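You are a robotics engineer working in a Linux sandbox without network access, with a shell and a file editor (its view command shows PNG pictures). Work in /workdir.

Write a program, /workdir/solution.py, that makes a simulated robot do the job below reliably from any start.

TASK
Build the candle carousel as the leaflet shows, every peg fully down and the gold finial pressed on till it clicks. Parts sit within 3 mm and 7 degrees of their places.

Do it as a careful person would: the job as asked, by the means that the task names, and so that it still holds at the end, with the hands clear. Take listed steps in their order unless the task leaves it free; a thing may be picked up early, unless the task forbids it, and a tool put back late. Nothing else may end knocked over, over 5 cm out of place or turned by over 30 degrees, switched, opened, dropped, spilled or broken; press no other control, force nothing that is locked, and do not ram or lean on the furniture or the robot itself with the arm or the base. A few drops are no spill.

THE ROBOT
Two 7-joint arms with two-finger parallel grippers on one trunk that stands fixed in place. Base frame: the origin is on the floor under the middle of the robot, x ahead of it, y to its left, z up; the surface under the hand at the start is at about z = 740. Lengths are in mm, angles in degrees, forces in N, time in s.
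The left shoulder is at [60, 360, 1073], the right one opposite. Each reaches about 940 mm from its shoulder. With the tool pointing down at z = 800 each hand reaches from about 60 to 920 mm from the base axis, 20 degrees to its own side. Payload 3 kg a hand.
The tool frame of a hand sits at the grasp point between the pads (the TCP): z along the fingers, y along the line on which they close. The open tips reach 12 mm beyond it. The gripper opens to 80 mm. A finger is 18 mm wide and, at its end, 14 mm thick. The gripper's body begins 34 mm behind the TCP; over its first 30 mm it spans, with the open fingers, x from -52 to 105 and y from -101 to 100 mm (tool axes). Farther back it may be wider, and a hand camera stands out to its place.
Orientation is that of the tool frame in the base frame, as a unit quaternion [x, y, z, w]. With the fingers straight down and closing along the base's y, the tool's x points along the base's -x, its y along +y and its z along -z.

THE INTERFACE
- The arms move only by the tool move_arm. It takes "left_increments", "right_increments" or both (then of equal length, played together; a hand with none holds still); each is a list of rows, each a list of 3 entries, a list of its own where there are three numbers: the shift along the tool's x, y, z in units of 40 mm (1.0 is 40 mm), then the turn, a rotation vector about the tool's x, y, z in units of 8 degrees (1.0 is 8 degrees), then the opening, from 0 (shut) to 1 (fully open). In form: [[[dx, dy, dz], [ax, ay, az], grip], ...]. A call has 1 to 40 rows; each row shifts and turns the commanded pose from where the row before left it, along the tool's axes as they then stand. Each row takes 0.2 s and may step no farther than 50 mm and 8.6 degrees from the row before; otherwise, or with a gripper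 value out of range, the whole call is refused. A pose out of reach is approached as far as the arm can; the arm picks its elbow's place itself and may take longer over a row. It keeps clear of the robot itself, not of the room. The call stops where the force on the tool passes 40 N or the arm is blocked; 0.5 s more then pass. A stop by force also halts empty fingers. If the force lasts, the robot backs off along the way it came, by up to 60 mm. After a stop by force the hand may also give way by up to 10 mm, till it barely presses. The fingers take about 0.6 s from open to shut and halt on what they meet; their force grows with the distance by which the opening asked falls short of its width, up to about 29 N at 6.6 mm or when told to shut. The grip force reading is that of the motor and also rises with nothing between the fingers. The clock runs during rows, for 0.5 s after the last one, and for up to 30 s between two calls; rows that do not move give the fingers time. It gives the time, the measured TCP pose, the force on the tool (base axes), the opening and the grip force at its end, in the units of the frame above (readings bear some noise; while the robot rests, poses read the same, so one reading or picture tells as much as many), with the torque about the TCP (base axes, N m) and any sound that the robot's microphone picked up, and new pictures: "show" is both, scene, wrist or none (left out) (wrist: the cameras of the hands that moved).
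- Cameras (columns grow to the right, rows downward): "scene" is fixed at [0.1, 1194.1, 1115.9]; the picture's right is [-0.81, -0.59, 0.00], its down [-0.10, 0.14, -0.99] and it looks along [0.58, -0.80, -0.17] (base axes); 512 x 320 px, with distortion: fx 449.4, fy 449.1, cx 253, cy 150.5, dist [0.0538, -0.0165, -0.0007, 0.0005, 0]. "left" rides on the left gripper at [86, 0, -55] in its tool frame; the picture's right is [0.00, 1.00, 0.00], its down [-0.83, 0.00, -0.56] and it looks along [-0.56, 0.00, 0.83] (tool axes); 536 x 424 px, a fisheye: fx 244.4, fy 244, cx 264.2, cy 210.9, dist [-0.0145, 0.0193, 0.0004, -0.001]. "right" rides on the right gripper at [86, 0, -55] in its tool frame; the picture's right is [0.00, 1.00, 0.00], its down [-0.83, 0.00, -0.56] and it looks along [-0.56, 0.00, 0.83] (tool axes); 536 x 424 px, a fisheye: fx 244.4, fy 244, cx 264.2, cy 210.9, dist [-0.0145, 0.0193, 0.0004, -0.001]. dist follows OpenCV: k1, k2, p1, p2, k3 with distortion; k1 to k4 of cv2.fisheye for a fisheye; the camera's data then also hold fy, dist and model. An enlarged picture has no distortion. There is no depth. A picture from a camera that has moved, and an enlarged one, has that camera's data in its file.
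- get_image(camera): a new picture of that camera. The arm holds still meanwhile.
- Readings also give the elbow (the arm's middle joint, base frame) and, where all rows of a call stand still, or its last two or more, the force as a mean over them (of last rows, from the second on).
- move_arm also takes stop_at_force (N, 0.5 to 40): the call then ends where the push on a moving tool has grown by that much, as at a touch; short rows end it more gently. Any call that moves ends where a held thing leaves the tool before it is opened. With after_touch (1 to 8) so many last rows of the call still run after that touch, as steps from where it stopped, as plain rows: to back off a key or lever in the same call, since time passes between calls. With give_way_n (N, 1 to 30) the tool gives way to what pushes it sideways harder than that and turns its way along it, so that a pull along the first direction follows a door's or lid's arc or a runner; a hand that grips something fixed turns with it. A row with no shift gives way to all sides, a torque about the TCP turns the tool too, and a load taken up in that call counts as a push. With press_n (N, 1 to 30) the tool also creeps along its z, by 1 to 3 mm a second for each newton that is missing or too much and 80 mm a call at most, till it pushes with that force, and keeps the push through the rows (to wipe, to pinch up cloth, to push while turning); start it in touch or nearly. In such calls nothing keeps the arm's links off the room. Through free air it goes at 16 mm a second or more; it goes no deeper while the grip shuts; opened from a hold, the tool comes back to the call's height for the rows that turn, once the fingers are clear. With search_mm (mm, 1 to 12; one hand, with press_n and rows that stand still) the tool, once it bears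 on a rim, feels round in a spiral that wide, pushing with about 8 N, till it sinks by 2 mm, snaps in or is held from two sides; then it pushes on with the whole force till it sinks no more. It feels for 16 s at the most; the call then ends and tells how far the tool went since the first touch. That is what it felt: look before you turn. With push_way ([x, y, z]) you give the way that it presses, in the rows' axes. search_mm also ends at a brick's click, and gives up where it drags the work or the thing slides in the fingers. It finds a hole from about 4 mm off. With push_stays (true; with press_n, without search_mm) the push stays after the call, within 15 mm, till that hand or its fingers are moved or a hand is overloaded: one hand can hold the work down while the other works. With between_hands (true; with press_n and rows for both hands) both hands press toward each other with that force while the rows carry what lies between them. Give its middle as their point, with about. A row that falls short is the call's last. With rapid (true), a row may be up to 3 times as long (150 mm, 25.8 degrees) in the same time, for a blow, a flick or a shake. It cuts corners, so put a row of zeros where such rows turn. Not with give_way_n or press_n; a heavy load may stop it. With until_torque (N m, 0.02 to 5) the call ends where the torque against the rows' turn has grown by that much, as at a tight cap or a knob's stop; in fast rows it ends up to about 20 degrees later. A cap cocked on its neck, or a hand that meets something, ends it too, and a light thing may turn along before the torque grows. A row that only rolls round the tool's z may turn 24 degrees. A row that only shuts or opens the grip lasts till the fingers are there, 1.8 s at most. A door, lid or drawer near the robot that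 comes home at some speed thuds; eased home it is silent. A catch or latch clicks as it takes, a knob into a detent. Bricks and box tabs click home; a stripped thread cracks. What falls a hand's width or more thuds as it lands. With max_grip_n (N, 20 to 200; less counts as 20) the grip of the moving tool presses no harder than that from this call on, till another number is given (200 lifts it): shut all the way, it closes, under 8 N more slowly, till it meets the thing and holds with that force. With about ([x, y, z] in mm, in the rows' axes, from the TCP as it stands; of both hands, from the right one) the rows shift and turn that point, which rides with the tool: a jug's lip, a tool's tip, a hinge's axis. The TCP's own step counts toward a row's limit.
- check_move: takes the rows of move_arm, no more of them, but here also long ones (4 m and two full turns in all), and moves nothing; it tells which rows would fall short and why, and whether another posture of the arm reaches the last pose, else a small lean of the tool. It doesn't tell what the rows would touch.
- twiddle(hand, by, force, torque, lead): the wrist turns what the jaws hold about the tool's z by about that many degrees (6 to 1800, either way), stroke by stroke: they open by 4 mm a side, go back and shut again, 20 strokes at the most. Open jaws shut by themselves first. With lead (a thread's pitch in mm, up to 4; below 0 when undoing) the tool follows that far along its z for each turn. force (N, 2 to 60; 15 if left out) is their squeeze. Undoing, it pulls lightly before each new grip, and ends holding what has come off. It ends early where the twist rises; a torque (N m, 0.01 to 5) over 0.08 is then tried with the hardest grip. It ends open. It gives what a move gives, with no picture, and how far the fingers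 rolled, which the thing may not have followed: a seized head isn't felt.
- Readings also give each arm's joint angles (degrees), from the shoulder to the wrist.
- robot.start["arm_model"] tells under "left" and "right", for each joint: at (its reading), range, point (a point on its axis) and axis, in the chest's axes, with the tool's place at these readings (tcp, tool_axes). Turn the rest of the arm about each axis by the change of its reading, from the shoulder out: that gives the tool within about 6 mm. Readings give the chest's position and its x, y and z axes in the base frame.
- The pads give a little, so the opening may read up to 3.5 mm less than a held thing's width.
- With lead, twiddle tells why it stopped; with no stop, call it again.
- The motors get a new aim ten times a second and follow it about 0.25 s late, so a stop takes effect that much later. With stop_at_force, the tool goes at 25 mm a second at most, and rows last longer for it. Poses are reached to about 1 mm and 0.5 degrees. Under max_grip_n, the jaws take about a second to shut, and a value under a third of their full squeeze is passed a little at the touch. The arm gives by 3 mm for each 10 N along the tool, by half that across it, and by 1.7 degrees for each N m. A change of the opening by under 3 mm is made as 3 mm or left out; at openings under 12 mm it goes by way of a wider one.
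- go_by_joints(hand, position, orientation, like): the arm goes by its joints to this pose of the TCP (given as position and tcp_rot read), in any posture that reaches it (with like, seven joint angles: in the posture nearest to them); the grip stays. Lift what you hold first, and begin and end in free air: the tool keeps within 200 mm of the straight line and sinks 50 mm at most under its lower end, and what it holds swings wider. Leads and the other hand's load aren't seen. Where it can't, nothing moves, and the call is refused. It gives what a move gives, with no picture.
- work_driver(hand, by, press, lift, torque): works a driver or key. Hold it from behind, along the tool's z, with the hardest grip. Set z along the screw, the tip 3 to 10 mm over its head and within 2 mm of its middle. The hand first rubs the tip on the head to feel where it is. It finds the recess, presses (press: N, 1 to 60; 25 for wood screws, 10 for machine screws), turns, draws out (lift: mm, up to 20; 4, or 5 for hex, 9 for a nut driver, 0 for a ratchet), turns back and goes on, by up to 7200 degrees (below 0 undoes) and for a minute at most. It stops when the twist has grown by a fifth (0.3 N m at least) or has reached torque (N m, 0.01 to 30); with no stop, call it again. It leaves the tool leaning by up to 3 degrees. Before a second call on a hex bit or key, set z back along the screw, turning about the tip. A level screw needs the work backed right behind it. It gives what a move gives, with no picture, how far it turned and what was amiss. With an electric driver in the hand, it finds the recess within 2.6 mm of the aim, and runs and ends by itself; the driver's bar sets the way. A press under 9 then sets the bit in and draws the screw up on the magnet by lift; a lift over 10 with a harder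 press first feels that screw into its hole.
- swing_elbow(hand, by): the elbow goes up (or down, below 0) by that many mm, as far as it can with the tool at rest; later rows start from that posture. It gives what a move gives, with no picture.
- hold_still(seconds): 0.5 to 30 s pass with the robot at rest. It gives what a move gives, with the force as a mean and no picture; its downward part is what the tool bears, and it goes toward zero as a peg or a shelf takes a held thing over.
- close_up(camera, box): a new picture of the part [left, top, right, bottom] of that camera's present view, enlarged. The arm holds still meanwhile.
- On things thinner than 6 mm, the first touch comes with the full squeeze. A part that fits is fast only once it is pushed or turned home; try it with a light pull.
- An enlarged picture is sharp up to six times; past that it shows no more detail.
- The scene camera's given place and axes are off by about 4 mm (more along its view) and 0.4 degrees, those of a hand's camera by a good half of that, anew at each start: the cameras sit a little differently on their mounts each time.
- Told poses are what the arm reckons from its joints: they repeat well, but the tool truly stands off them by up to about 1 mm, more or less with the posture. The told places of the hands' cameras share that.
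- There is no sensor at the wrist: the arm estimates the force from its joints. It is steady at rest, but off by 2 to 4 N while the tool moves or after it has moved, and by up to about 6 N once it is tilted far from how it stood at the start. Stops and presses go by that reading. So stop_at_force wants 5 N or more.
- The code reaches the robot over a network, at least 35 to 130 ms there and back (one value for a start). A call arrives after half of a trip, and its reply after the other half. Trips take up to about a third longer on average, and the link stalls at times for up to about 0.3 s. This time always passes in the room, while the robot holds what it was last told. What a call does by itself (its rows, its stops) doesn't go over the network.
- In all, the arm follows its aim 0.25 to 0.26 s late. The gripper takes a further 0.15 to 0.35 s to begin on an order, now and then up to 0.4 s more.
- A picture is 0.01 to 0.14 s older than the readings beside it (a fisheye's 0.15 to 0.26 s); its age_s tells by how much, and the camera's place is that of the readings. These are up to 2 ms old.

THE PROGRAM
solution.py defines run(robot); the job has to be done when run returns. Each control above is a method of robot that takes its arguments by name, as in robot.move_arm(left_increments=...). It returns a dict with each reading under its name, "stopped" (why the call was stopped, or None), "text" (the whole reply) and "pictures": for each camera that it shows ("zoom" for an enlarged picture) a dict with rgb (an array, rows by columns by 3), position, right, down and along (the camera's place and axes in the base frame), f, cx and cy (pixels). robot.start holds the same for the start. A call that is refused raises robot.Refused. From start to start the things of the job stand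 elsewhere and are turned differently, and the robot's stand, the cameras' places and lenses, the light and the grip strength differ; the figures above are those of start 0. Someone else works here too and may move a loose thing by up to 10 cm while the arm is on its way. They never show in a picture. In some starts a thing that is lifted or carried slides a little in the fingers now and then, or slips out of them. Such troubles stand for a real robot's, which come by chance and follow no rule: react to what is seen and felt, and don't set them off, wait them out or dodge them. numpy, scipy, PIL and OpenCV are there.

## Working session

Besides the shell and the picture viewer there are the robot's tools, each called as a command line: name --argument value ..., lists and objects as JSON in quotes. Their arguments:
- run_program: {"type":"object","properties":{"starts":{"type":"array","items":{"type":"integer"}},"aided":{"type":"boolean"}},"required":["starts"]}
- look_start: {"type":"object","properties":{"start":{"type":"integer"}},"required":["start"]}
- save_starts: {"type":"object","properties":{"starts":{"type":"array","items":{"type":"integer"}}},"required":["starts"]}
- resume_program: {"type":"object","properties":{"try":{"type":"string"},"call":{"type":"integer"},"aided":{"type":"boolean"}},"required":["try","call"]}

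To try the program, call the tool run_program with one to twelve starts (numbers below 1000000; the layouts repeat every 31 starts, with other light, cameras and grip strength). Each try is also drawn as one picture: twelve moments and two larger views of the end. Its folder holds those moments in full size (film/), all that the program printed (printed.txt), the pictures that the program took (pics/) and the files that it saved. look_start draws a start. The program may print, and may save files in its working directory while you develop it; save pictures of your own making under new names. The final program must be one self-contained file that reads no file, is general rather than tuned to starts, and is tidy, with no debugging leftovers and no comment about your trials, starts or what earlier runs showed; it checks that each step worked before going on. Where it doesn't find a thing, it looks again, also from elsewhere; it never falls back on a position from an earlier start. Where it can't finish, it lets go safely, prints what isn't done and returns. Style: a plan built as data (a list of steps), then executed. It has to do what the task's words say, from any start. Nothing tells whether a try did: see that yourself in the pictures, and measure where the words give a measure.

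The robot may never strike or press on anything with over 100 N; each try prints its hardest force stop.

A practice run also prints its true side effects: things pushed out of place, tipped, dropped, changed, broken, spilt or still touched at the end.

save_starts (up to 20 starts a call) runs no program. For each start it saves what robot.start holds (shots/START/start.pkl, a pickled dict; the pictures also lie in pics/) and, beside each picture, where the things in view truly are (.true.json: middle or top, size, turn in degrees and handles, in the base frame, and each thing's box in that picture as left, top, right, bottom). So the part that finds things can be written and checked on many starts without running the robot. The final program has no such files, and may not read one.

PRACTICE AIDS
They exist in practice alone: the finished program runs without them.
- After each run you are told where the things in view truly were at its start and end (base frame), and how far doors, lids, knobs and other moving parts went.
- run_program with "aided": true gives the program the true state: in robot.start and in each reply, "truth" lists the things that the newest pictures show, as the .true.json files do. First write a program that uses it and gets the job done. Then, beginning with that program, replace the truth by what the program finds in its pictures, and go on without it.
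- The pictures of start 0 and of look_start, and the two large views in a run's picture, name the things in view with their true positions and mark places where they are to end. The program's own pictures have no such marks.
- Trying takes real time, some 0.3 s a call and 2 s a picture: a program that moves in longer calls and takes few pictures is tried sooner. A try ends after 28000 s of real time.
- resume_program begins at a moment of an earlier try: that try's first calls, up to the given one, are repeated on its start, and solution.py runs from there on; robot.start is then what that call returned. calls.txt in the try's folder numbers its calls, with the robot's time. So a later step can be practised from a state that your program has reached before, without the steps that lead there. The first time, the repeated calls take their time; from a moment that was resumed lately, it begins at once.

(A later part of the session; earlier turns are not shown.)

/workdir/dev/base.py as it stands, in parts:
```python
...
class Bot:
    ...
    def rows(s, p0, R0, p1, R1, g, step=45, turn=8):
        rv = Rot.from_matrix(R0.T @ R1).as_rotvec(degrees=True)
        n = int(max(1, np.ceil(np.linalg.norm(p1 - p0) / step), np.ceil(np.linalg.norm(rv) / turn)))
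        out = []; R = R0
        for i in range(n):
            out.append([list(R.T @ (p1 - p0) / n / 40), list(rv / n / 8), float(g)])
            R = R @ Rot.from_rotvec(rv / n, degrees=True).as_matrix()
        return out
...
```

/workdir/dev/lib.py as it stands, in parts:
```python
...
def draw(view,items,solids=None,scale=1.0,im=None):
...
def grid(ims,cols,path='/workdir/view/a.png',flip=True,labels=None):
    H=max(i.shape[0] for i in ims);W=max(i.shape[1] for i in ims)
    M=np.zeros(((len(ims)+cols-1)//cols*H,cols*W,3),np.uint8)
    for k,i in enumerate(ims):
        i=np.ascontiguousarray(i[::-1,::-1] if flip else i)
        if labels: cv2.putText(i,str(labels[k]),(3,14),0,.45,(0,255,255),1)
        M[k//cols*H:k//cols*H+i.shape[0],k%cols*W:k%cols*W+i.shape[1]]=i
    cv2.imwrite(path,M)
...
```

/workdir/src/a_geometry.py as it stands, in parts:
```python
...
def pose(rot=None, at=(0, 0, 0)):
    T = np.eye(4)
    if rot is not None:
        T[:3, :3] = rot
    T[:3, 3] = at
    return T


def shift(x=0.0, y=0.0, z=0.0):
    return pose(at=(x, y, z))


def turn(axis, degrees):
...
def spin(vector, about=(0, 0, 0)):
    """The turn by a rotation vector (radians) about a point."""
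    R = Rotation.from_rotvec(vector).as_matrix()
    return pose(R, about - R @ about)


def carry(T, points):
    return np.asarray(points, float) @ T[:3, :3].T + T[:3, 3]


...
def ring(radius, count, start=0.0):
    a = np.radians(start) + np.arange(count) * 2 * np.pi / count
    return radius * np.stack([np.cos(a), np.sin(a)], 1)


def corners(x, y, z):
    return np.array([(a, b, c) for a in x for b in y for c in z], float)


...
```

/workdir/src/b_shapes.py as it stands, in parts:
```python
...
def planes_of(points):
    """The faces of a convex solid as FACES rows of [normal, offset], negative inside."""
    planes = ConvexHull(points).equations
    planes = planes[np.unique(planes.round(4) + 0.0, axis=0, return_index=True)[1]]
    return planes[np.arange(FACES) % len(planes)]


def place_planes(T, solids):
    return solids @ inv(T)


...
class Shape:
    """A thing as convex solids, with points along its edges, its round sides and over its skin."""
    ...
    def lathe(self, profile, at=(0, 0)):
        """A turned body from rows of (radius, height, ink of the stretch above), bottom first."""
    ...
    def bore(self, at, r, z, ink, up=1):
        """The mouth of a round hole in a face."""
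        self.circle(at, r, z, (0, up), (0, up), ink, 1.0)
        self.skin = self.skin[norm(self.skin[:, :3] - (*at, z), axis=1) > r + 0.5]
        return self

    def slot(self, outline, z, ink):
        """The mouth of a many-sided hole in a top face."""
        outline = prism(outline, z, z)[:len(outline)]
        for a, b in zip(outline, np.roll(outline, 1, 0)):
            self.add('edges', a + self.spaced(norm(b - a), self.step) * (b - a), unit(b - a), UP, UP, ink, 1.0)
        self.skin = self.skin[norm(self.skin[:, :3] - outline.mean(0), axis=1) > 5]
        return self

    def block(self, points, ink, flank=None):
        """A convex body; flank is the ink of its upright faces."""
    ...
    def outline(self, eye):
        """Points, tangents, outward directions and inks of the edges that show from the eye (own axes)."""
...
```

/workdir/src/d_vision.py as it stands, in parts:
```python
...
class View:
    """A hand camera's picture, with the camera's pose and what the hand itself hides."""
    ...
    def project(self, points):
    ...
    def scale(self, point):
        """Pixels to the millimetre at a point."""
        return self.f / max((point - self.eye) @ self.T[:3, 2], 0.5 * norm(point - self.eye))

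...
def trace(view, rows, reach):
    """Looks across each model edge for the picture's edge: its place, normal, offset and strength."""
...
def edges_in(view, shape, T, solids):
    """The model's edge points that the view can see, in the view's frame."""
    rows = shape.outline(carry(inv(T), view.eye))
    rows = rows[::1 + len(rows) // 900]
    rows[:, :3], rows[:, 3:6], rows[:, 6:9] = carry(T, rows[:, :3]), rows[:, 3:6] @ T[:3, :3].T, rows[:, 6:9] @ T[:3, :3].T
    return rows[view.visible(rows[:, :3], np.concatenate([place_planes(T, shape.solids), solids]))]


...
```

View /workdir/view/a.png

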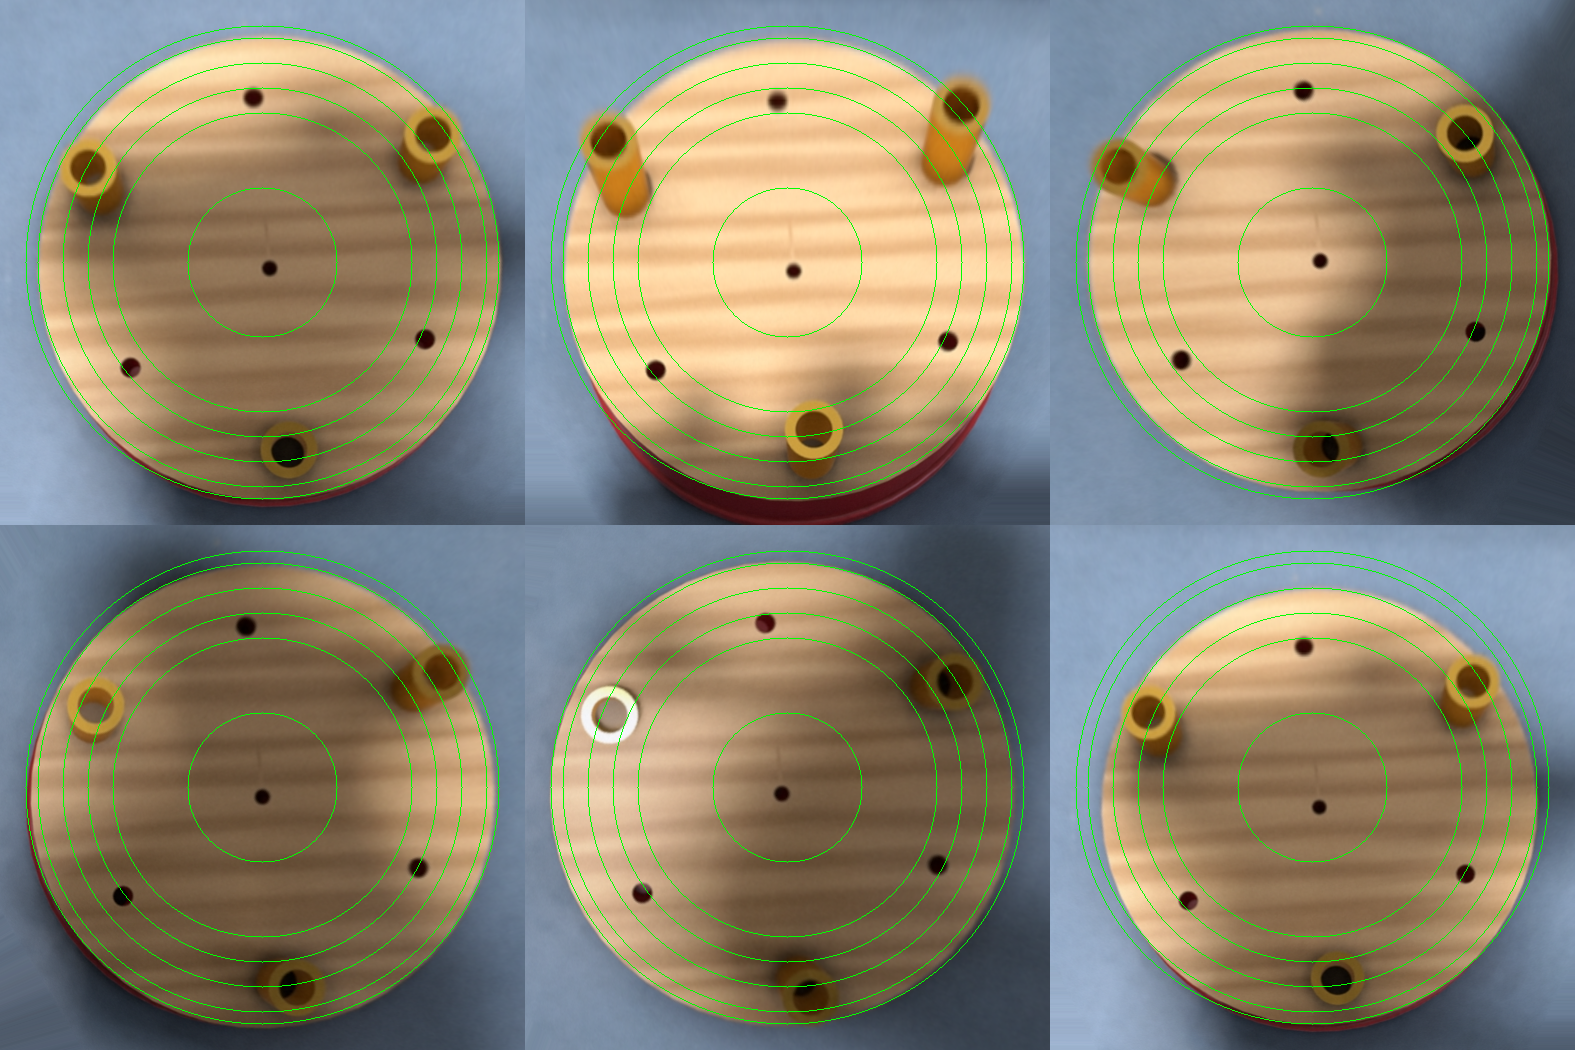

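```bash
cd /workdir; cat > dev/m3.py <<'E'
exec(open('dev/lib.py').read());exec(open('dev/ba.py').read())
o=pickle.load(open('runs/009_start3/parts.pkl','rb'))
ims=[]
for g in (1,.4,.1):
    pic,(p,R),w=o['pads',g]; v=View(pic,MOUNT,w); print(w,p,v.tool[:3,3],pic['f'],pic['cx'],pic['cy'])
    s=Shape(.7).block(corners((-9,9),(w/2,w/2+9.5),(-6,12)),BLACK).block(corners((-9,9),(-w/2,-w/2-9.5),(-6,12)),BLACK)
    v.picture=dict(pic,rgb=(255*(pic['rgb']/255.)**.55).astype(np.uint8))
    ims.append(draw(v,[(s,v.tool)]))
grid(ims,3)
st=pickle.load(open('shots/3/start.pkl','rb')); print(st.keys()); print(st['arm_model'])
E
python3 dev/m3.py
```

```text
79.9 [619.5 200.6 899.7] [619.62 201.17 900.33] 262.4 272.2 109.1
32.0 [620.2 200.  899.9] [620.82 200.47 900.71] 519.8 273.4 -6.7
7.9 [620.3 200.  899.9] [620.7  200.31 900.6 ] 815.8 273.0 -108.2
dict_keys(['stopped', 'text', 't', 'left_position', 'left_tcp_rot', 'left_ft_force', 'left_torque', 'left_width', 'left_grip_force', 'left_joint angles', 'left_elbow', 'right_position', 'right_tcp_rot', 'right_ft_force', 'right_torque', 'right_width', 'right_grip_force', 'right_joint angles', 'right_elbow', 'chest position', 'chest axes', 'pictures', 'arm_model'])
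{'left': {'at': [1.15, -12.83, 0.52, 139.99, 0.1, 52.92, 1.69], 'range': [[-164.0, 164.0], [-99.0, 99.0], [-164.0, 164.0], [6.0, 174.0], [-164.0, 164.0], [-33.0, 179.0], [-209.0, 119.0]], 'point': [[60.0, 360.0, 0.0], [60.0, 360.0, 0.0], [-10.1, 361.4, 308.1], [70.3, 359.0, 326.4], [426.0, 349.1, 160.2], [426.0, 349.1, 160.2], [513.8, 346.7, 53.0]], 'axis': [[0.0, 0.0, -1.0], [0.02, 0.9998, 0.0], [0.2219, -0.0044, -0.9751], [0.0289, 0.9996, 0.002], [-0.7966, 0.0218, 0.6042], [0.0278, 0.9996, 0.0006], [0.0016, -0.0007, 1.0]], 'slides': [False, False, False, False, False, False, False], 'tcp': [513.6, 346.8, -47.0], 'tool_axes': [[-1.0, -0.0016, 0.0016], [-0.0016, 1.0, 0.0007], [-0.0016, 0.0007, -1.0]]}, 'right': {'at': [19.24, 2.84, 4.66, 121.7, -0.21, 55.42, 24.05], 'range': [[-164.0, 164.0], [-99.0, 99.0], [-164.0, 164.0], [6.0, 174.0], [-164.0, 164.0], [-33.0, 179.0], [-209.0, 119.0]], 'point': [[60.0, -360.0, 0.0], [60.0, -360.0, 0.0], [74.8, -354.8, 315.6], [150.1, -321.4, 311.5], [481.9, -173.8, 161.8], [481.9, -173.8, 161.8], [562.3, -137.8, 54.9]], 'axis': [[0.0, 0.0, 1.0], [-0.3296, 0.9441, 0.0], [0.0468, 0.0164, 0.9988], [-0.4051, 0.9143, 0.004], [0.7522, 0.3358, -0.5669], [-0.407, 0.9134, 0.0009], [0.0003, 0.0012, -1.0]], 'slides': [False, False, False, False, False, False, False], 'tcp': [562.3, -137.7, -45.1], 'tool_axes': [[-1.0, 0.0006, -0.0003], [0.0006, 1.0, 0.0012], [0.0003, 0.0012, -1.0]]}}
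```

View /workdir/view/a.png

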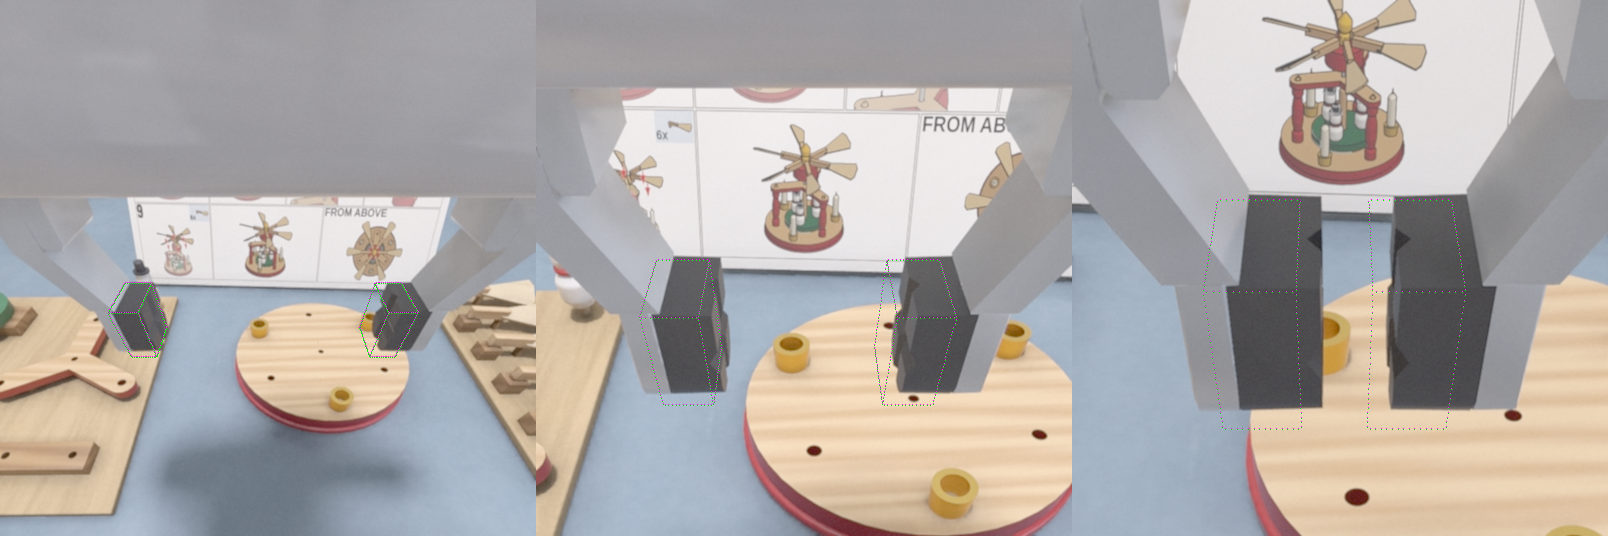

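```bash
cd /workdir; cat > dev/ba.py <<'E'
# offline: refine any named parameters of a scene of (view, camera pose, shape, pose) items
from scipy.spatial import cKDTree
def six(p,n,about=(0,0,0)):
    return shift(*[p.get(n+k,0) for k in 'xyz'])@spin(np.radians([p.get(n+k,0) for k in 'abc']),np.array(about,float))
def add6(p,sig,n,s):
    for k,v in zip('xyzabc',s):
        p.setdefault(n+k,0.)
        if v>0: sig[n+k]=v
def setcam(v,C): v.T=C; v.eye=C[:3,3]
_cache={}
def cached(build,p):
    names=build.__code__.co_varnames[:build.__code__.co_argcount]; kw={k:p[k] for k in names if k in p}
    key=(build.__name__,tuple(kw.items()))
    if key not in _cache:
        if len(_cache)>300: _cache.clear()
        _cache[key]=build(**kw)
    return _cache[key]
def defaults(build):
    return dict(zip(build.__code__.co_varnames[:build.__code__.co_argcount][-len(build.__defaults__):],map(float,build.__defaults__)))
NONE=np.zeros((0,FACES,4))
def bundle(scene,p,sig,reaches=(1.5,1,.6,.4,.25,.15),show=None):
    p=dict(p); p0=dict(p); names=list(sig)
    for reach in reaches:
        items=scene(p); n=len(names); H=np.diag([1/sig[k]**2 for k in names]); g=np.array([(p0[k]-p[k])/sig[k]**2 for k in names]); res=[]
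        pert=[scene({**p,k:p[k]+1e-3}) for k in names]
        for i,(v,C,sh,T,bl) in enumerate(items):
            setcam(v,C); rows=edges_in(v,sh,T,bl)
            if len(rows)<6: res.append((0,0)); continue
            sc=v.scale(rows[:,:3].mean(0)); spot,ac,off,st=trace(v,rows,max(reach*sc,1)); sp=max(reach*sc/2,.6)
            uv=v.project(rows[:,:3]); L=carry(inv(T),rows[:,:3]); eye=carry(inv(T),v.eye); J=np.zeros((len(uv),n))
            for k in range(n):
                _,C2,s2,T2,_=pert[k][i]; L2=L
                if s2 is sh and (T2==T).all() and (C2==C).all(): continue
                if s2 is not sh:
                    Q=s2.outline(eye)[:,:3]; d,j=cKDTree(Q).query(L); L2=np.where((d<.02)[:,None],Q[j],L)
                setcam(v,C2); J[:,k]=np.sum((v.project(carry(T2,L2))-uv)*ac,1)/1e-3
            setcam(v,C)
            w=st/(1+(off/sp)**2)**2/(2*sp)**2
            H+=J.T@(J*w[:,None]); g+=J.T@(off*w); res.append((np.median(np.abs(off[st>.3]))/sc,(st*(np.abs(off)<max(1,.2*sc))).mean()))
        for k,s in zip(names,np.linalg.solve(H,g)): p[k]+=s
    sd=np.sqrt(np.diag(inv(H)))
    print(' '.join('%s=%.2f(%.2f)'%(k,p[k],sd[i]) for i,k in enumerate(names) if show is None or show(k))); print('res',np.array(res).T)
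    return p
def render(scene,p,cols,scale=1.0,gamma=.7,flip=True,path='/workdir/view/a.png',only=None):
    ims={}
    for v,C,sh,T,bl in scene(p):
        setcam(v,C)
        if id(v) not in ims: ims[id(v)]=cv2.resize((255*(v.picture['rgb'][...,::-1]/255.)**gamma).astype(np.uint8),None,fx=scale,fy=scale,interpolation=cv2.INTER_CUBIC)
        draw(v,[(sh,T)],bl,scale,ims[id(v)])
    ims=list(ims.values())
    grid([ims[i] for i in only] if only else ims,cols,path,flip)
def loadpic(path):
    p=json.load(open(path[:-4]+'.json')); p['rgb']=cv2.imread(path)[...,::-1].copy()
    for k in ('position','right','down','along'): p[k]=np.array(p[k])
    return p
E
cat > dev/m2.py <<'E'
exec(open('dev/lib.py').read());exec(open('dev/ba.py').read())
o=pickle.load(open('runs/009_start3/parts.pkl','rb'))
def plinth(R=92,h=22,rh=4.2,Rh=68,rc=3.3,Rc=72,ro=10.3,ri=6.6,hc=33,Rf=95):
    s=Shape(1.5).lathe([(Rf,0,RED),(Rf,3,RED),(R,6,RED),(R,h,WOOD)]).bore((0,0),rc,h,WOOD)
    for a in ring(Rh,3): s.bore(a,rh,h,WOOD)
    for a in ring(Rc,3,60): s.lathe([(ro,h,GOLD),(ro,hc,GOLD)],a).bore(a,ri,hc,GOLD)
    return s
def pad(px=8.7,z0=-6,z1=10,th=9,gap=0):
    return Shape(.5).block(corners((-px,px),(gap,gap+th),(z0,z1)),BLACK)
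V=[View(o['plinth',k][0],MOUNT,80) for k in range(5)]
W=[View(o['pads',g][0],MOUNT,o['pads',g][2]) for g in (1,.4,.1)]
p={**defaults(plinth),**defaults(pad)}; sig={}
add6(p,sig,'m',(2.5,2.5,2.5,.25,.25,.25)); add6(p,sig,'P',(1,1,.3,.1,.1,2)); p['my']=-2.4
def scene(p):
    M=shift(p['mx'],p['my'],p['mz'])@MOUNT@spin(np.radians([p['ma'],p['mb'],p['mc']]),np.zeros(3))
    T=shift(764,139,740)@six(p,'P')@turn('z',5)
    it=[(v,v.tool@M,cached(plinth,p),T,NONE) for v in V]
    if PADS:
        for v in W:
            for a in (0,180): it.append((v,v.tool@M,cached(pad,p),v.tool@turn('z',a)@shift(0,v.width/2,0),NONE))
    return it
PADS=False
p=bundle(scene,p,sig,(4,3,2,2,1.5))
sig.update({k:2 for k in 'R rh Rh rc Rc ro ri hc h'.split()})
p=bundle(scene,p,sig,(2,1.5,1,1,.6,.6,.4,.4))
PADS=True
p=bundle(scene,p,{k:2 for k in 'px z0 z1 th gap'.split()},(2,1.5,1,.6,.4,.3))
render(scene,p,3,only=[0,1,4,5,6,7])
E
python3 dev/m2.py
```

```text
mx=-0.06(0.58) my=-1.73(0.74) mz=0.86(0.42) ma=-0.16(0.15) mb=0.30(0.21) mc=0.35(0.20) Px=-0.19(0.13) Py=0.18(0.12) Pz=0.05(0.25) Pa=-0.06(0.09) Pb=0.02(0.09) Pc=-0.71(0.27)
res [[0.99 0.97 1.08 1.21 1.2 ]
 [0.22 0.22 0.16 0.15 0.16]]
mx=0.12(0.42) my=-2.62(0.56) mz=0.98(0.31) ma=-0.26(0.11) mb=0.71(0.18) mc=0.69(0.14) Px=-0.32(0.07) Py=0.25(0.06) Pz=0.20(0.23) Pa=-0.11(0.07) Pb=0.05(0.08) Pc=-0.88(0.21) R=92.48(0.09) rh=3.23(0.23) Rh=68.12(0.35) rc=3.79(0.35) Rc=72.99(0.12) ro=9.79(0.08) ri=6.88(0.12) hc=33.62(0.34) h=21.30(0.34)
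res [[0.74 0.71 0.67 0.76 0.84]
 [0.31 0.33 0.35 0.28 0.27]]
px=9.23(0.13) z0=-6.23(0.08) z1=9.09(0.13) th=10.70(0.10) gap=-0.36(0.08)
res [[0.7  0.69 0.62 0.72 0.85 0.57 0.66 0.23 0.59 0.05 0.26]
 [0.32 0.34 0.35 0.29 0.29 0.08 0.05 0.12 0.01 0.22 0.12]]
```

View /workdir/view/a.png

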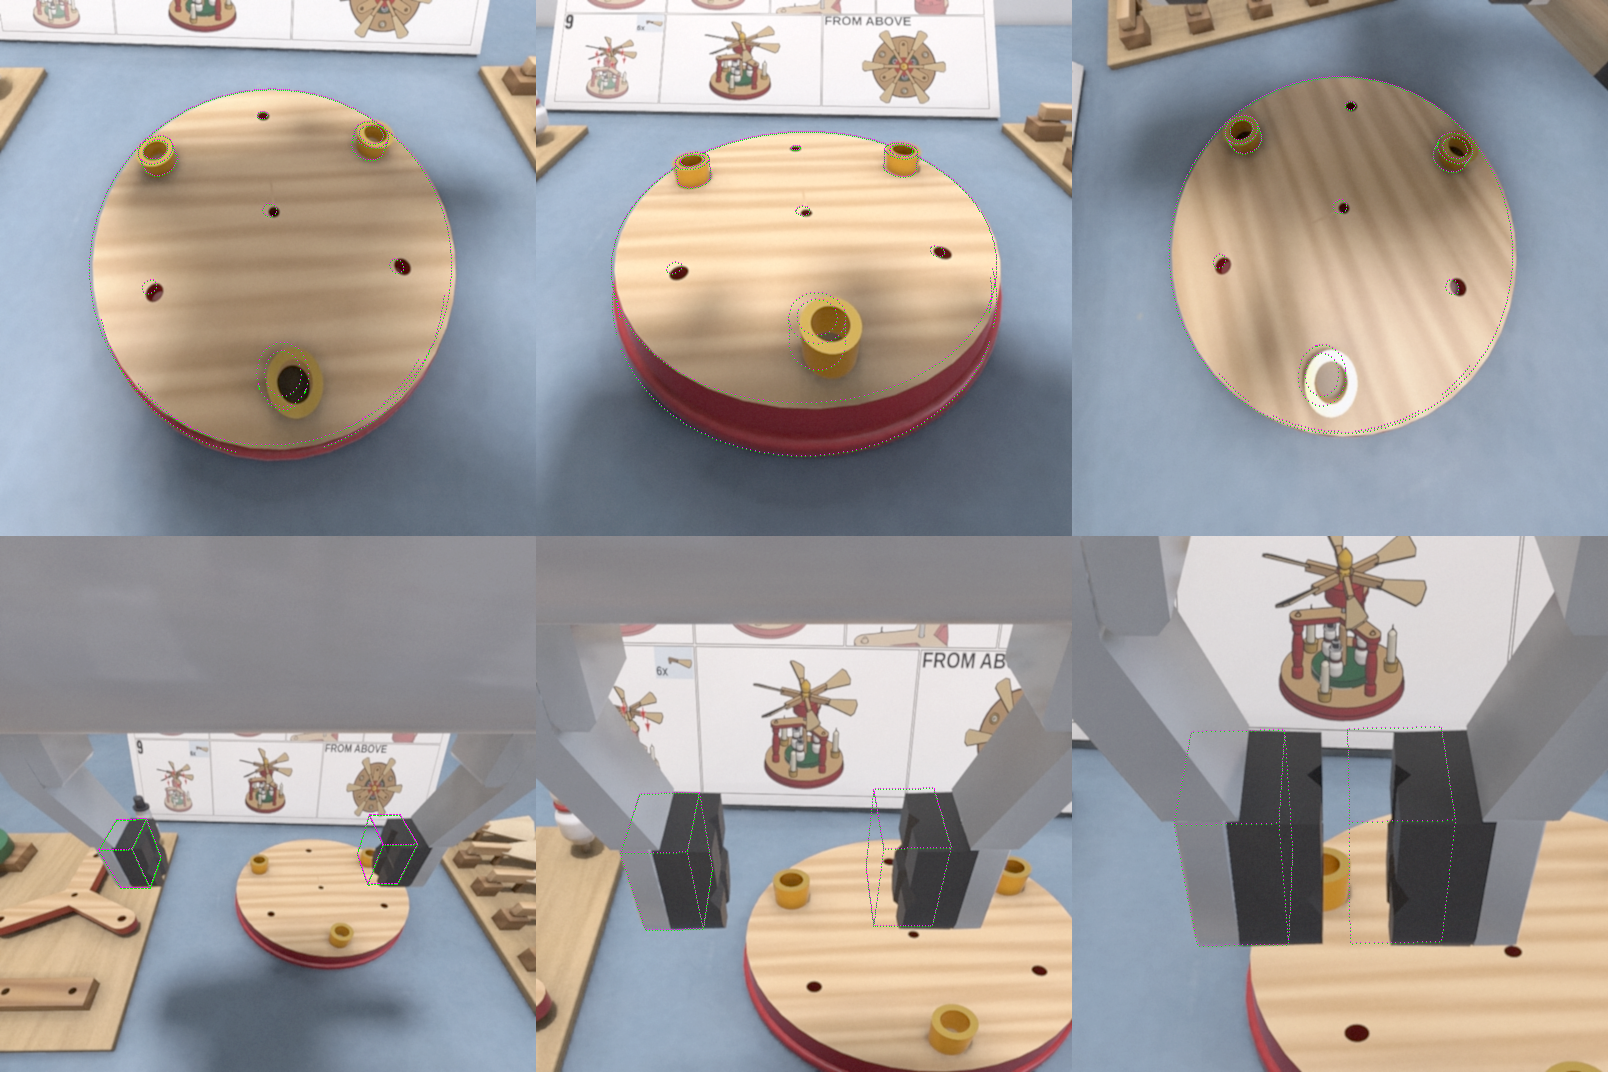

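```bash
cd /workdir; sed -i "s/p\['my'\]=-2.4/p['my']=2.4/" dev/m2.py; python3 dev/m2.py
```

```text
mx=0.09(0.51) my=2.37(0.67) mz=1.63(0.33) ma=-0.38(0.13) mb=0.07(0.19) mc=0.04(0.18) Px=-0.07(0.10) Py=0.29(0.10) Pz=0.23(0.24) Pa=-0.04(0.09) Pb=0.12(0.09) Pc=0.15(0.25)
res [[0.92 0.52 0.94 0.87 0.79]
 [0.32 0.42 0.35 0.33 0.37]]
mx=-1.75(0.29) my=2.04(0.45) mz=-0.10(0.24) ma=0.12(0.07) mb=0.12(0.15) mc=0.06(0.12) Px=-0.40(0.04) Py=0.10(0.03) Pz=0.44(0.24) Pa=-0.07(0.06) Pb=0.08(0.06) Pc=0.32(0.19) R=93.04(0.08) rh=3.37(0.10) Rh=68.65(0.15) rc=2.45(0.14) Rc=71.82(0.11) ro=9.50(0.09) ri=7.65(0.10) hc=33.75(0.30) h=20.99(0.26)
res [[0.32 0.32 0.27 0.25 0.16]
 [0.57 0.6  0.59 0.56 0.64]]
px=9.03(0.07) z0=-7.27(0.04) z1=8.55(0.24) th=9.05(0.05) gap=-0.03(0.04)
res [[0.3  0.31 0.27 0.25 0.17 0.34 0.53 0.22 0.33 0.28 0.26]
 [0.56 0.6  0.59 0.57 0.63 0.4  0.16 0.38 0.29 0.26 0.25]]
```

View /workdir/view/a.png

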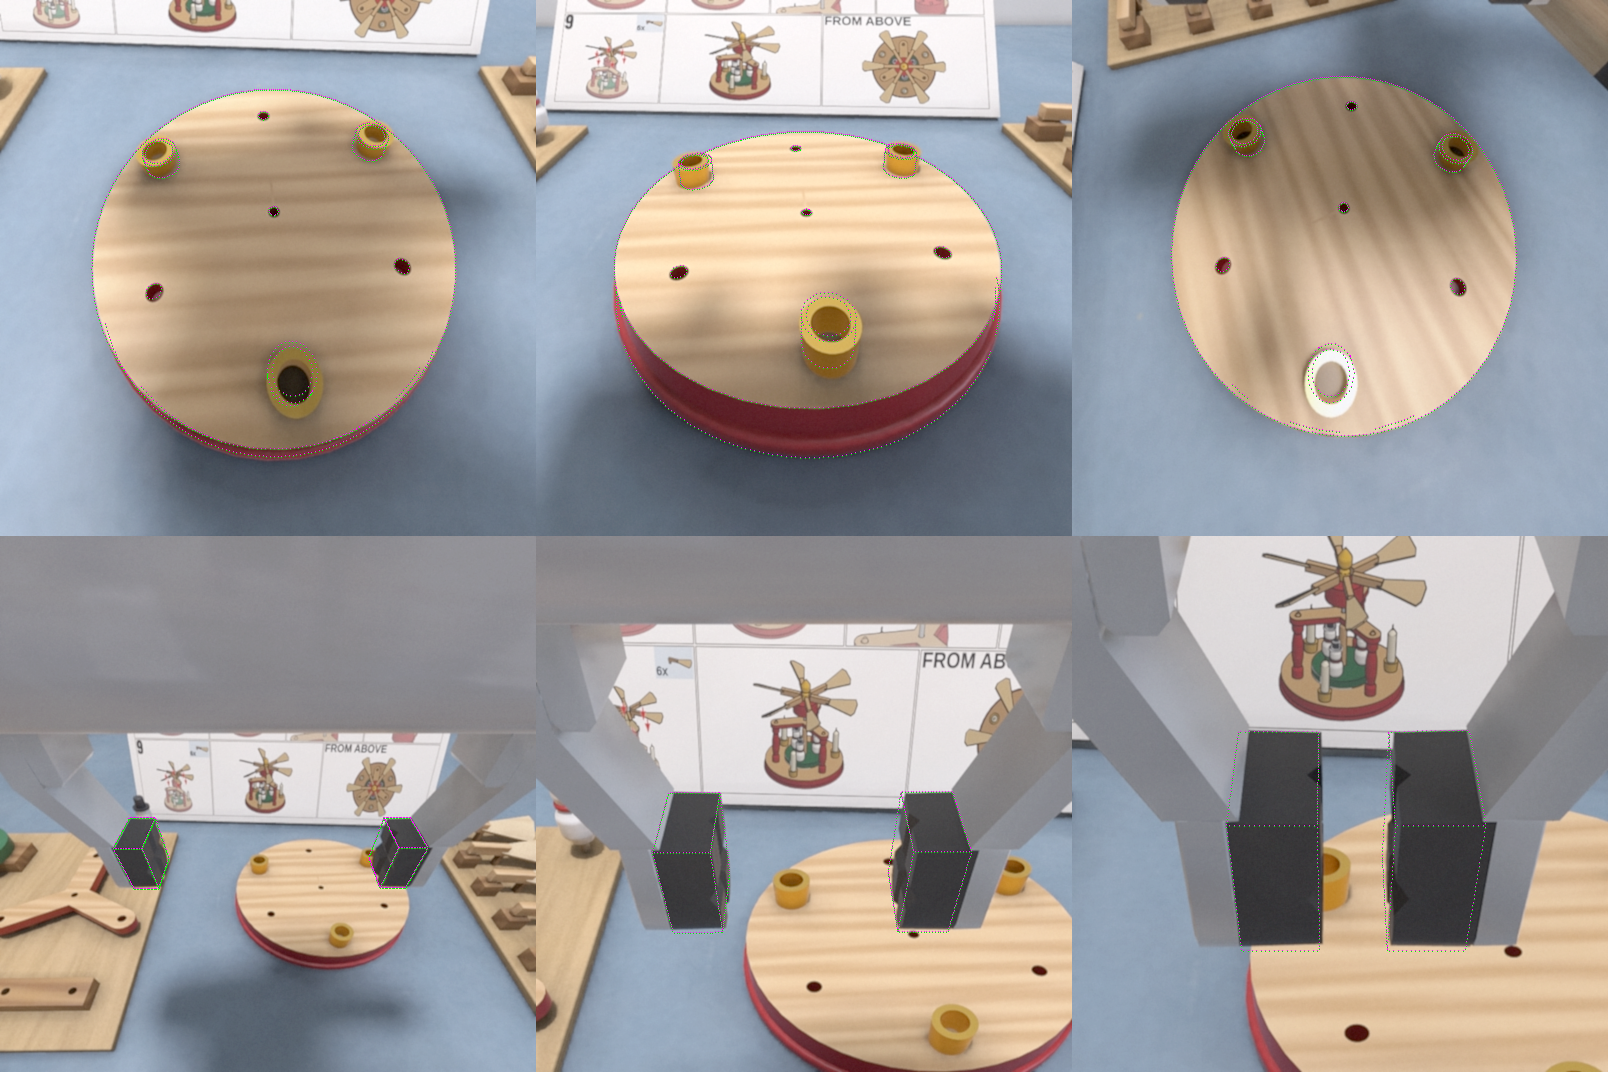

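```bash
cd /workdir; cat > dev/m3.py <<'E'
exec(open('dev/lib.py').read());exec(open('dev/ba.py').read())
o=pickle.load(open('runs/009_start3/parts.pkl','rb'))
ims=[]
for g,box,s in ((.1,(100,110,440,360),2.2),(.4,(80,130,470,290),2)):
    im=o['pads',g][0]['rgb'][box[1]:box[3],box[0]:box[2],::-1]
    ims.append(cv2.resize((255*np.clip(im/140.,0,1)**.6).astype(np.uint8),None,fx=s,fy=s,interpolation=cv2.INTER_CUBIC))
grid(ims,2)
h=pickle.load(open('runs/006_start0/hand.pkl','rb')); print(type(h), list(h)[:20] if isinstance(h,dict) else len(h))
E
python3 dev/m3.py; ls runs/006_start0/pics | grep png | tr '\n' ' '
```

```text
<class 'list'> 6
000_left.png 000_right.png 000_scene.png 003_zoom.png 007_zoom.png 010_zoom.png 015_zoom.png 019_zoom.png 023_zoom.png 
```

View /workdir/view/a.png

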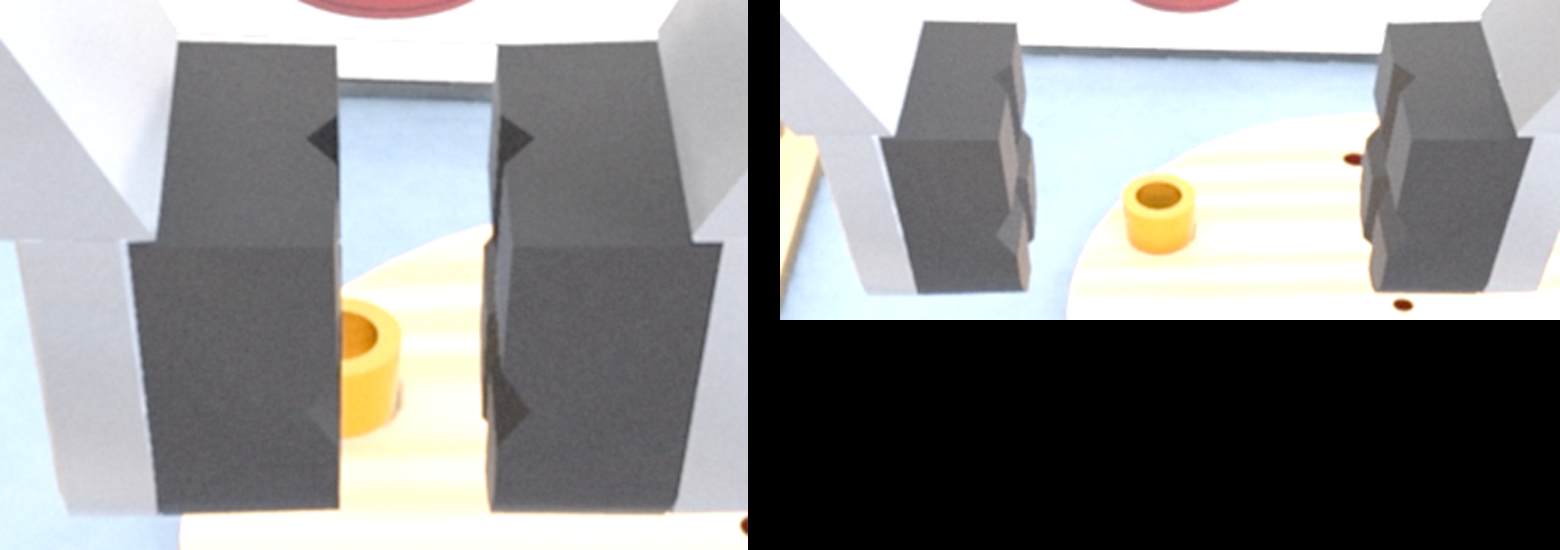

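```bash
cd /workdir; cat > dev/m3.py <<'E'
exec(open('dev/lib.py').read());exec(open('dev/ba.py').read())
ims=[];lab=[]
for s in (0,3):
    o=pickle.load(open(f'runs/008_start{s}/parts.pkl','rb'))
    for k,v in o.items():
        ims.append(cv2.resize(v[0]['rgb'][...,::-1],(200,200),interpolation=cv2.INTER_AREA)); lab.append(f'{s}{k[0][:5]}{k[1]} w{v[2]}')
o=pickle.load(open(f'runs/009_start3/parts.pkl','rb'))
for k,v in o.items():
    if k[0][:2]=='tt': ims.append(cv2.resize(v[0]['rgb'][::-1,::-1,::-1],(200,200),interpolation=cv2.INTER_AREA)); lab.append(f'{k}')
grid(ims,8,flip=False,labels=lab)
E
python3 dev/m3.py; grep -n "out\[" runs/008_start0/solution.py
```

```text
73:            out[name, k] = (zoom_at(robot, 'scene', sc, P, size), b.pose(h), r[h + '_width'])
76:                out[name, 'own'] = (zoom_at(robot, h, r['pictures'][h], p + Q[:, 2] * off, size), b.pose(h), r[h + '_width'])
```

View /workdir/view/a.png

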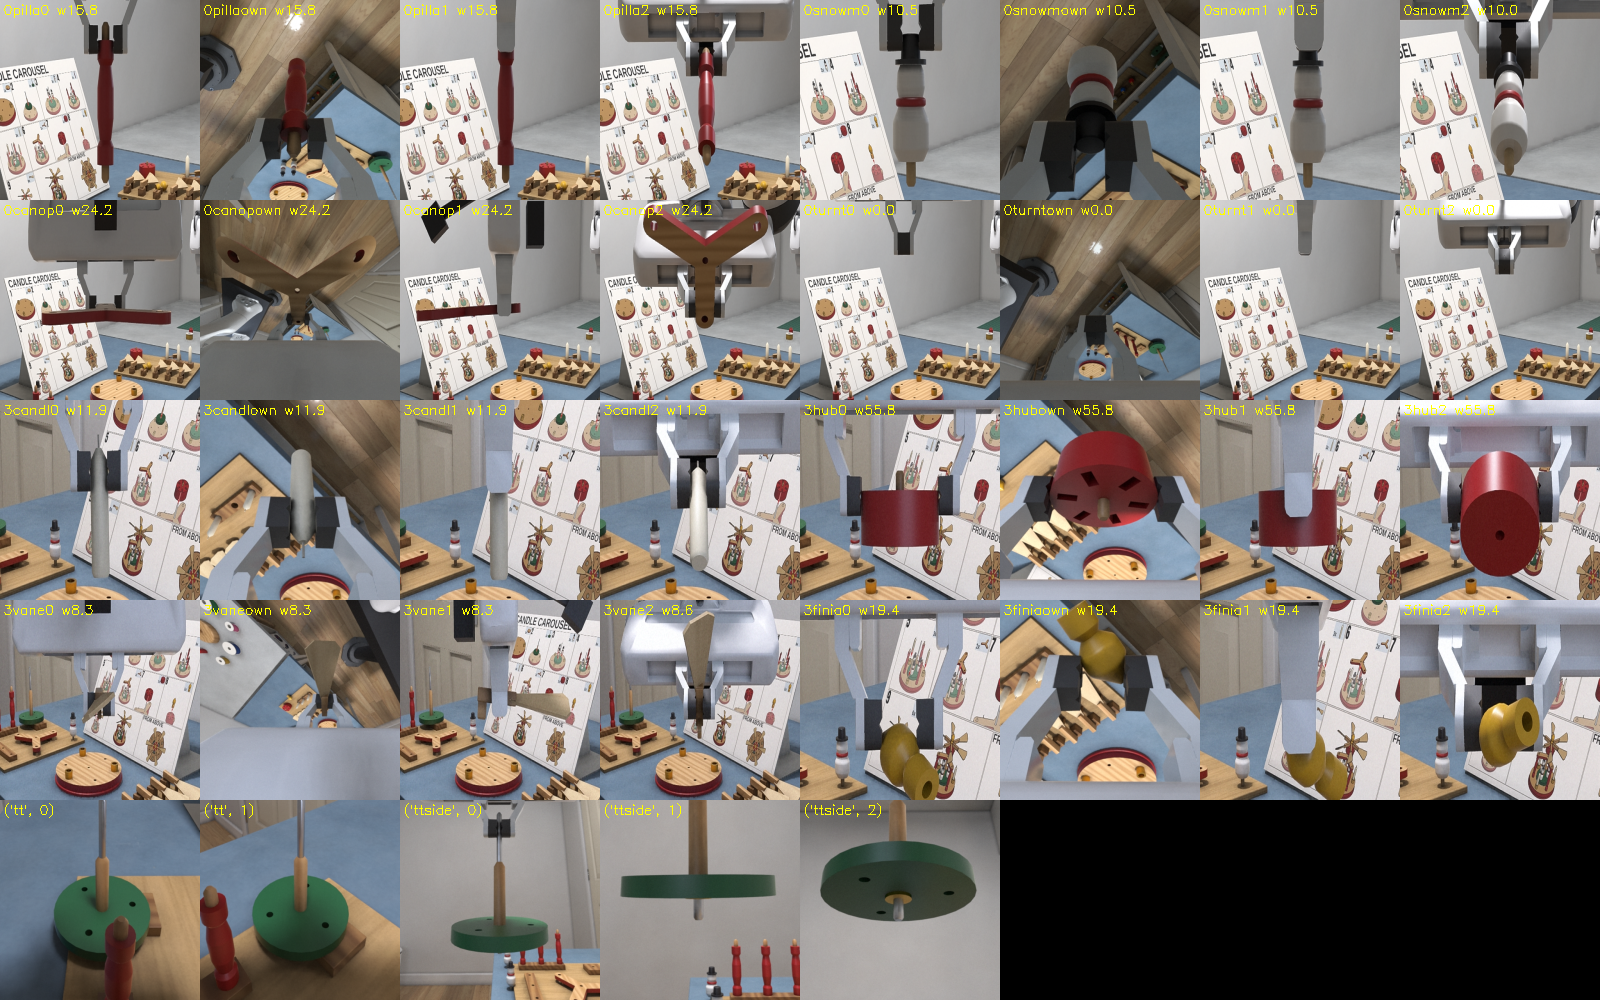

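```bash
cd /workdir; cat > dev/m4.py <<'E'
exec(open('dev/lib.py').read());exec(open('dev/ba.py').read())
O={**pickle.load(open('runs/008_start0/parts.pkl','rb')),**pickle.load(open('runs/008_start3/parts.pkl','rb'))}
def cam(pic): return pose(Rotation.from_matrix(np.column_stack([pic['right'],pic['down'],pic['along']])).as_matrix(),pic['position'])
def handblock(tool,w):
    S=[planes_of(corners((-9.3,9.3),(s*w/2,s*(w/2+15)),(-40,12.2))) for s in (1,-1)]+[planes_of(corners((-20,20),(-100,100),(-100,-34)))]
    return place_planes(tool,np.array(S))
def measure(name,build,H,keys,free,off={},reaches=(3,2,1.5,1,.6),cols=3,rot=1,scale=1.0,init={}):
    V=[View(O[name,k][0],MOUNT,O[name,k][2]) for k in keys]; TT=[pose(O[name,k][1][1],O[name,k][1][0]) for k in keys]
    p={**defaults(build),**init}; sig={}
    for i,k in enumerate(keys): add6(p,sig,'v%d'%i,(3,3,3,rot,rot,rot))
    def scene(p):
        out=[]
        for i,(v,t) in enumerate(zip(V,TT)):
            C=cam(v.picture); d=C[:3,:3]@np.array([*off.get(keys[i],off.get('all',(0,0))),0])
            t=shift(*d)@t@six(p,'v%d'%i)
            out.append((v,C,cached(build,p),t@H,handblock(t,v.width)))
        return out
    if reaches:
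        p=bundle(scene,p,sig,reaches,show=lambda k:False)
        sig.update({k:.7 for k in free})
        p=bundle(scene,p,sig,(.8,.6,.4,.3,.2,.2),show=lambda k:k in free)
    render(scene,p,cols,flip=False,scale=scale)
    return p
def pillar(rt=2.3,zt=3,rp=4,zs=12,rb=8.4,z1=24,rn=6,z2=28,rm=8.4,z3=41,z4=62.5,z5=76,z6=80,z7=92,L=104):
    return Shape(.8).lathe([(rt,0,WOOD),(rp,zt,WOOD),(rp,zs,RED),(rb,zs,RED),(rb,z1,RED),(rn,z2,RED),(rm,z3,RED),(rm,z4,RED),(rn,z5,RED),(rb,z6,RED),(rb,z7,WOOD),(rp,z7,WOOD),(rp,L-zt,WOOD),(rt,L,WOOD)])
def snowman(rt=1.9,zt=2.2,rp=3,zs=10,r0=8,r1=11.4,z1=15,z2=25.3,r2=8,z3=31,r3=9.4,z4=32,z5=35.3,r4=7.9,r5=8.8,z6=39.5,z7=45,r6=6.6,z8=48.2,r7=9.7,z9=50.2,r8=6.1,r9=5.4,L=60):
    return Shape(.5).lathe([(rt,0,WOOD),(rp,zt,WOOD),(rp,zs,WHITE),(r0,zs,WHITE),(r1,z1,WHITE),(r1,z2,WHITE),(r2,z3,RED),(r3,z4,RED),(r3,z5,WHITE),(r4,z5+.3,WHITE),(r5,z6,WHITE),(r5-.3,z7,WHITE),(r6,z8,BLACK),(r7,z8,BLACK),(r7,z9,BLACK),(r8,z9,BLACK),(r9,L,BLACK)])
def candle(rt=5.2,zt=2,r=6.2,z1=53.5,z2=58.5,r2=2.3,rw=.6,L=64.5):
    return Shape(.6).lathe([(rt,0,WHITE),(r,zt,WHITE),(r,z1,WHITE),(r2,z2,BLACK),(rw,z2,BLACK),(rw,L,BLACK)])
def hub(R=28,h=24.3,rp=2.9,L=33,rt=1.9,zt=2,s0=13.3,s1=23.7,sw=2.5,rb=3):
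    s=Shape(.7).lathe([(R,0,RED),(R,h,RED),(rp,h,WOOD),(rp,L-zt,WOOD),(rt,L,WOOD)]).bore((0,0),rb,0,RED,-1)
    for k in range(6): s.slot(carry(turn('z',60*k),[(s0,-sw,0),(s1,-sw,0),(s1,sw,0),(s0,sw,0)])[:,:2],h,RED)
    return s
FLIP=turn('y',180)
if __name__=='__main__' and len(sys.argv)>1:
    ims=[]
    def keep(): ims.append(cv2.imread('view/a.png'))
    for n,b,z in (('pillar',pillar,88),('snowman',snowman,58),('candle',candle,51)):
        p=measure(n,b,shift(0,0,z)@FLIP,[0,1],[],reaches=None,cols=2,scale=.75); keep()
    grid(ims,2,flip=False)
E
python3 dev/m4.py 1
```

```text
(no output)
```

View /workdir/view/a.png

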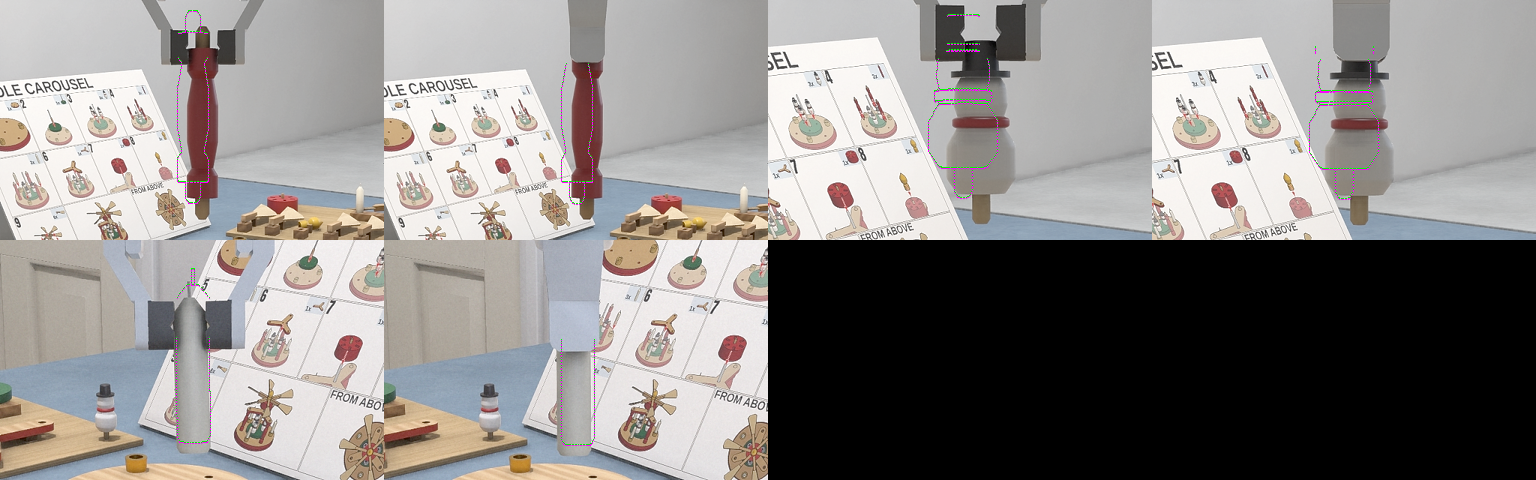

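```bash
cd /workdir; cat > dev/m5.py <<'E'
import sys; sys.argv=sys.argv[:1]
exec(open('dev/m4.py').read())
ims=[]
def keep(): ims.append(cv2.imread('view/a.png'))
for n,b,z,off in (('pillar',pillar,88,(5,8.7)),('snowman',snowman,58,(5,7.3)),('candle',candle,51,(.3,3.7))):
    p=measure(n,b,shift(0,0,z)@FLIP,[0,1,2],[k for k in defaults(b) if k not in ('L',)],{'all':off},cols=3,reaches=(1.5,1,.6)); keep()
grid(ims,1,flip=False)
E
python3 dev/m5.py
```

```text
res [[0.14 0.09 0.31]
 [0.95 0.95 0.65]]
rt=2.14(0.17) zt=2.84(0.29) rp=3.90(0.06) zs=11.86(0.15) rb=8.33(0.05) z1=23.85(0.27) rn=5.74(0.08) z2=27.77(0.31) rm=8.31(0.04) z3=41.55(0.46) z4=62.31(0.46) z5=76.24(0.39) z6=80.06(0.41) z7=92.14(0.20)
res [[0.04 0.03 0.08]
 [0.95 0.94 0.88]]

res [[0.32 0.46 0.55]
 [0.35 0.33 0.18]]
rt=2.05(0.19) zt=1.70(0.38) rp=2.96(0.04) zs=9.96(0.08) r0=7.93(0.14) r1=11.31(0.05) z1=14.73(0.22) z2=25.24(0.25) r2=7.87(0.13) z3=31.69(0.07) r3=9.36(0.07) z4=31.75(0.08) z5=35.07(0.08) r4=7.74(0.13) r5=8.71(0.06) z6=39.01(0.45) z7=44.78(0.35) r6=6.64(0.56) z8=48.38(0.09) r7=9.69(0.11) z9=50.30(0.10) r8=6.15(0.62) r9=5.11(0.18)
res [[0.05 0.05 0.34]
 [0.76 0.75 0.25]]

res [[0.22 0.67 0.15]
 [0.45 0.14 0.55]]
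rt=5.18(0.08) zt=2.11(0.29) r=6.37(0.03) z1=52.74(0.32) z2=58.25(0.23) r2=2.27(0.25) rw=0.15(0.11)
res [[0.08 0.02 0.09]
 [0.74 0.83 0.65]]
```

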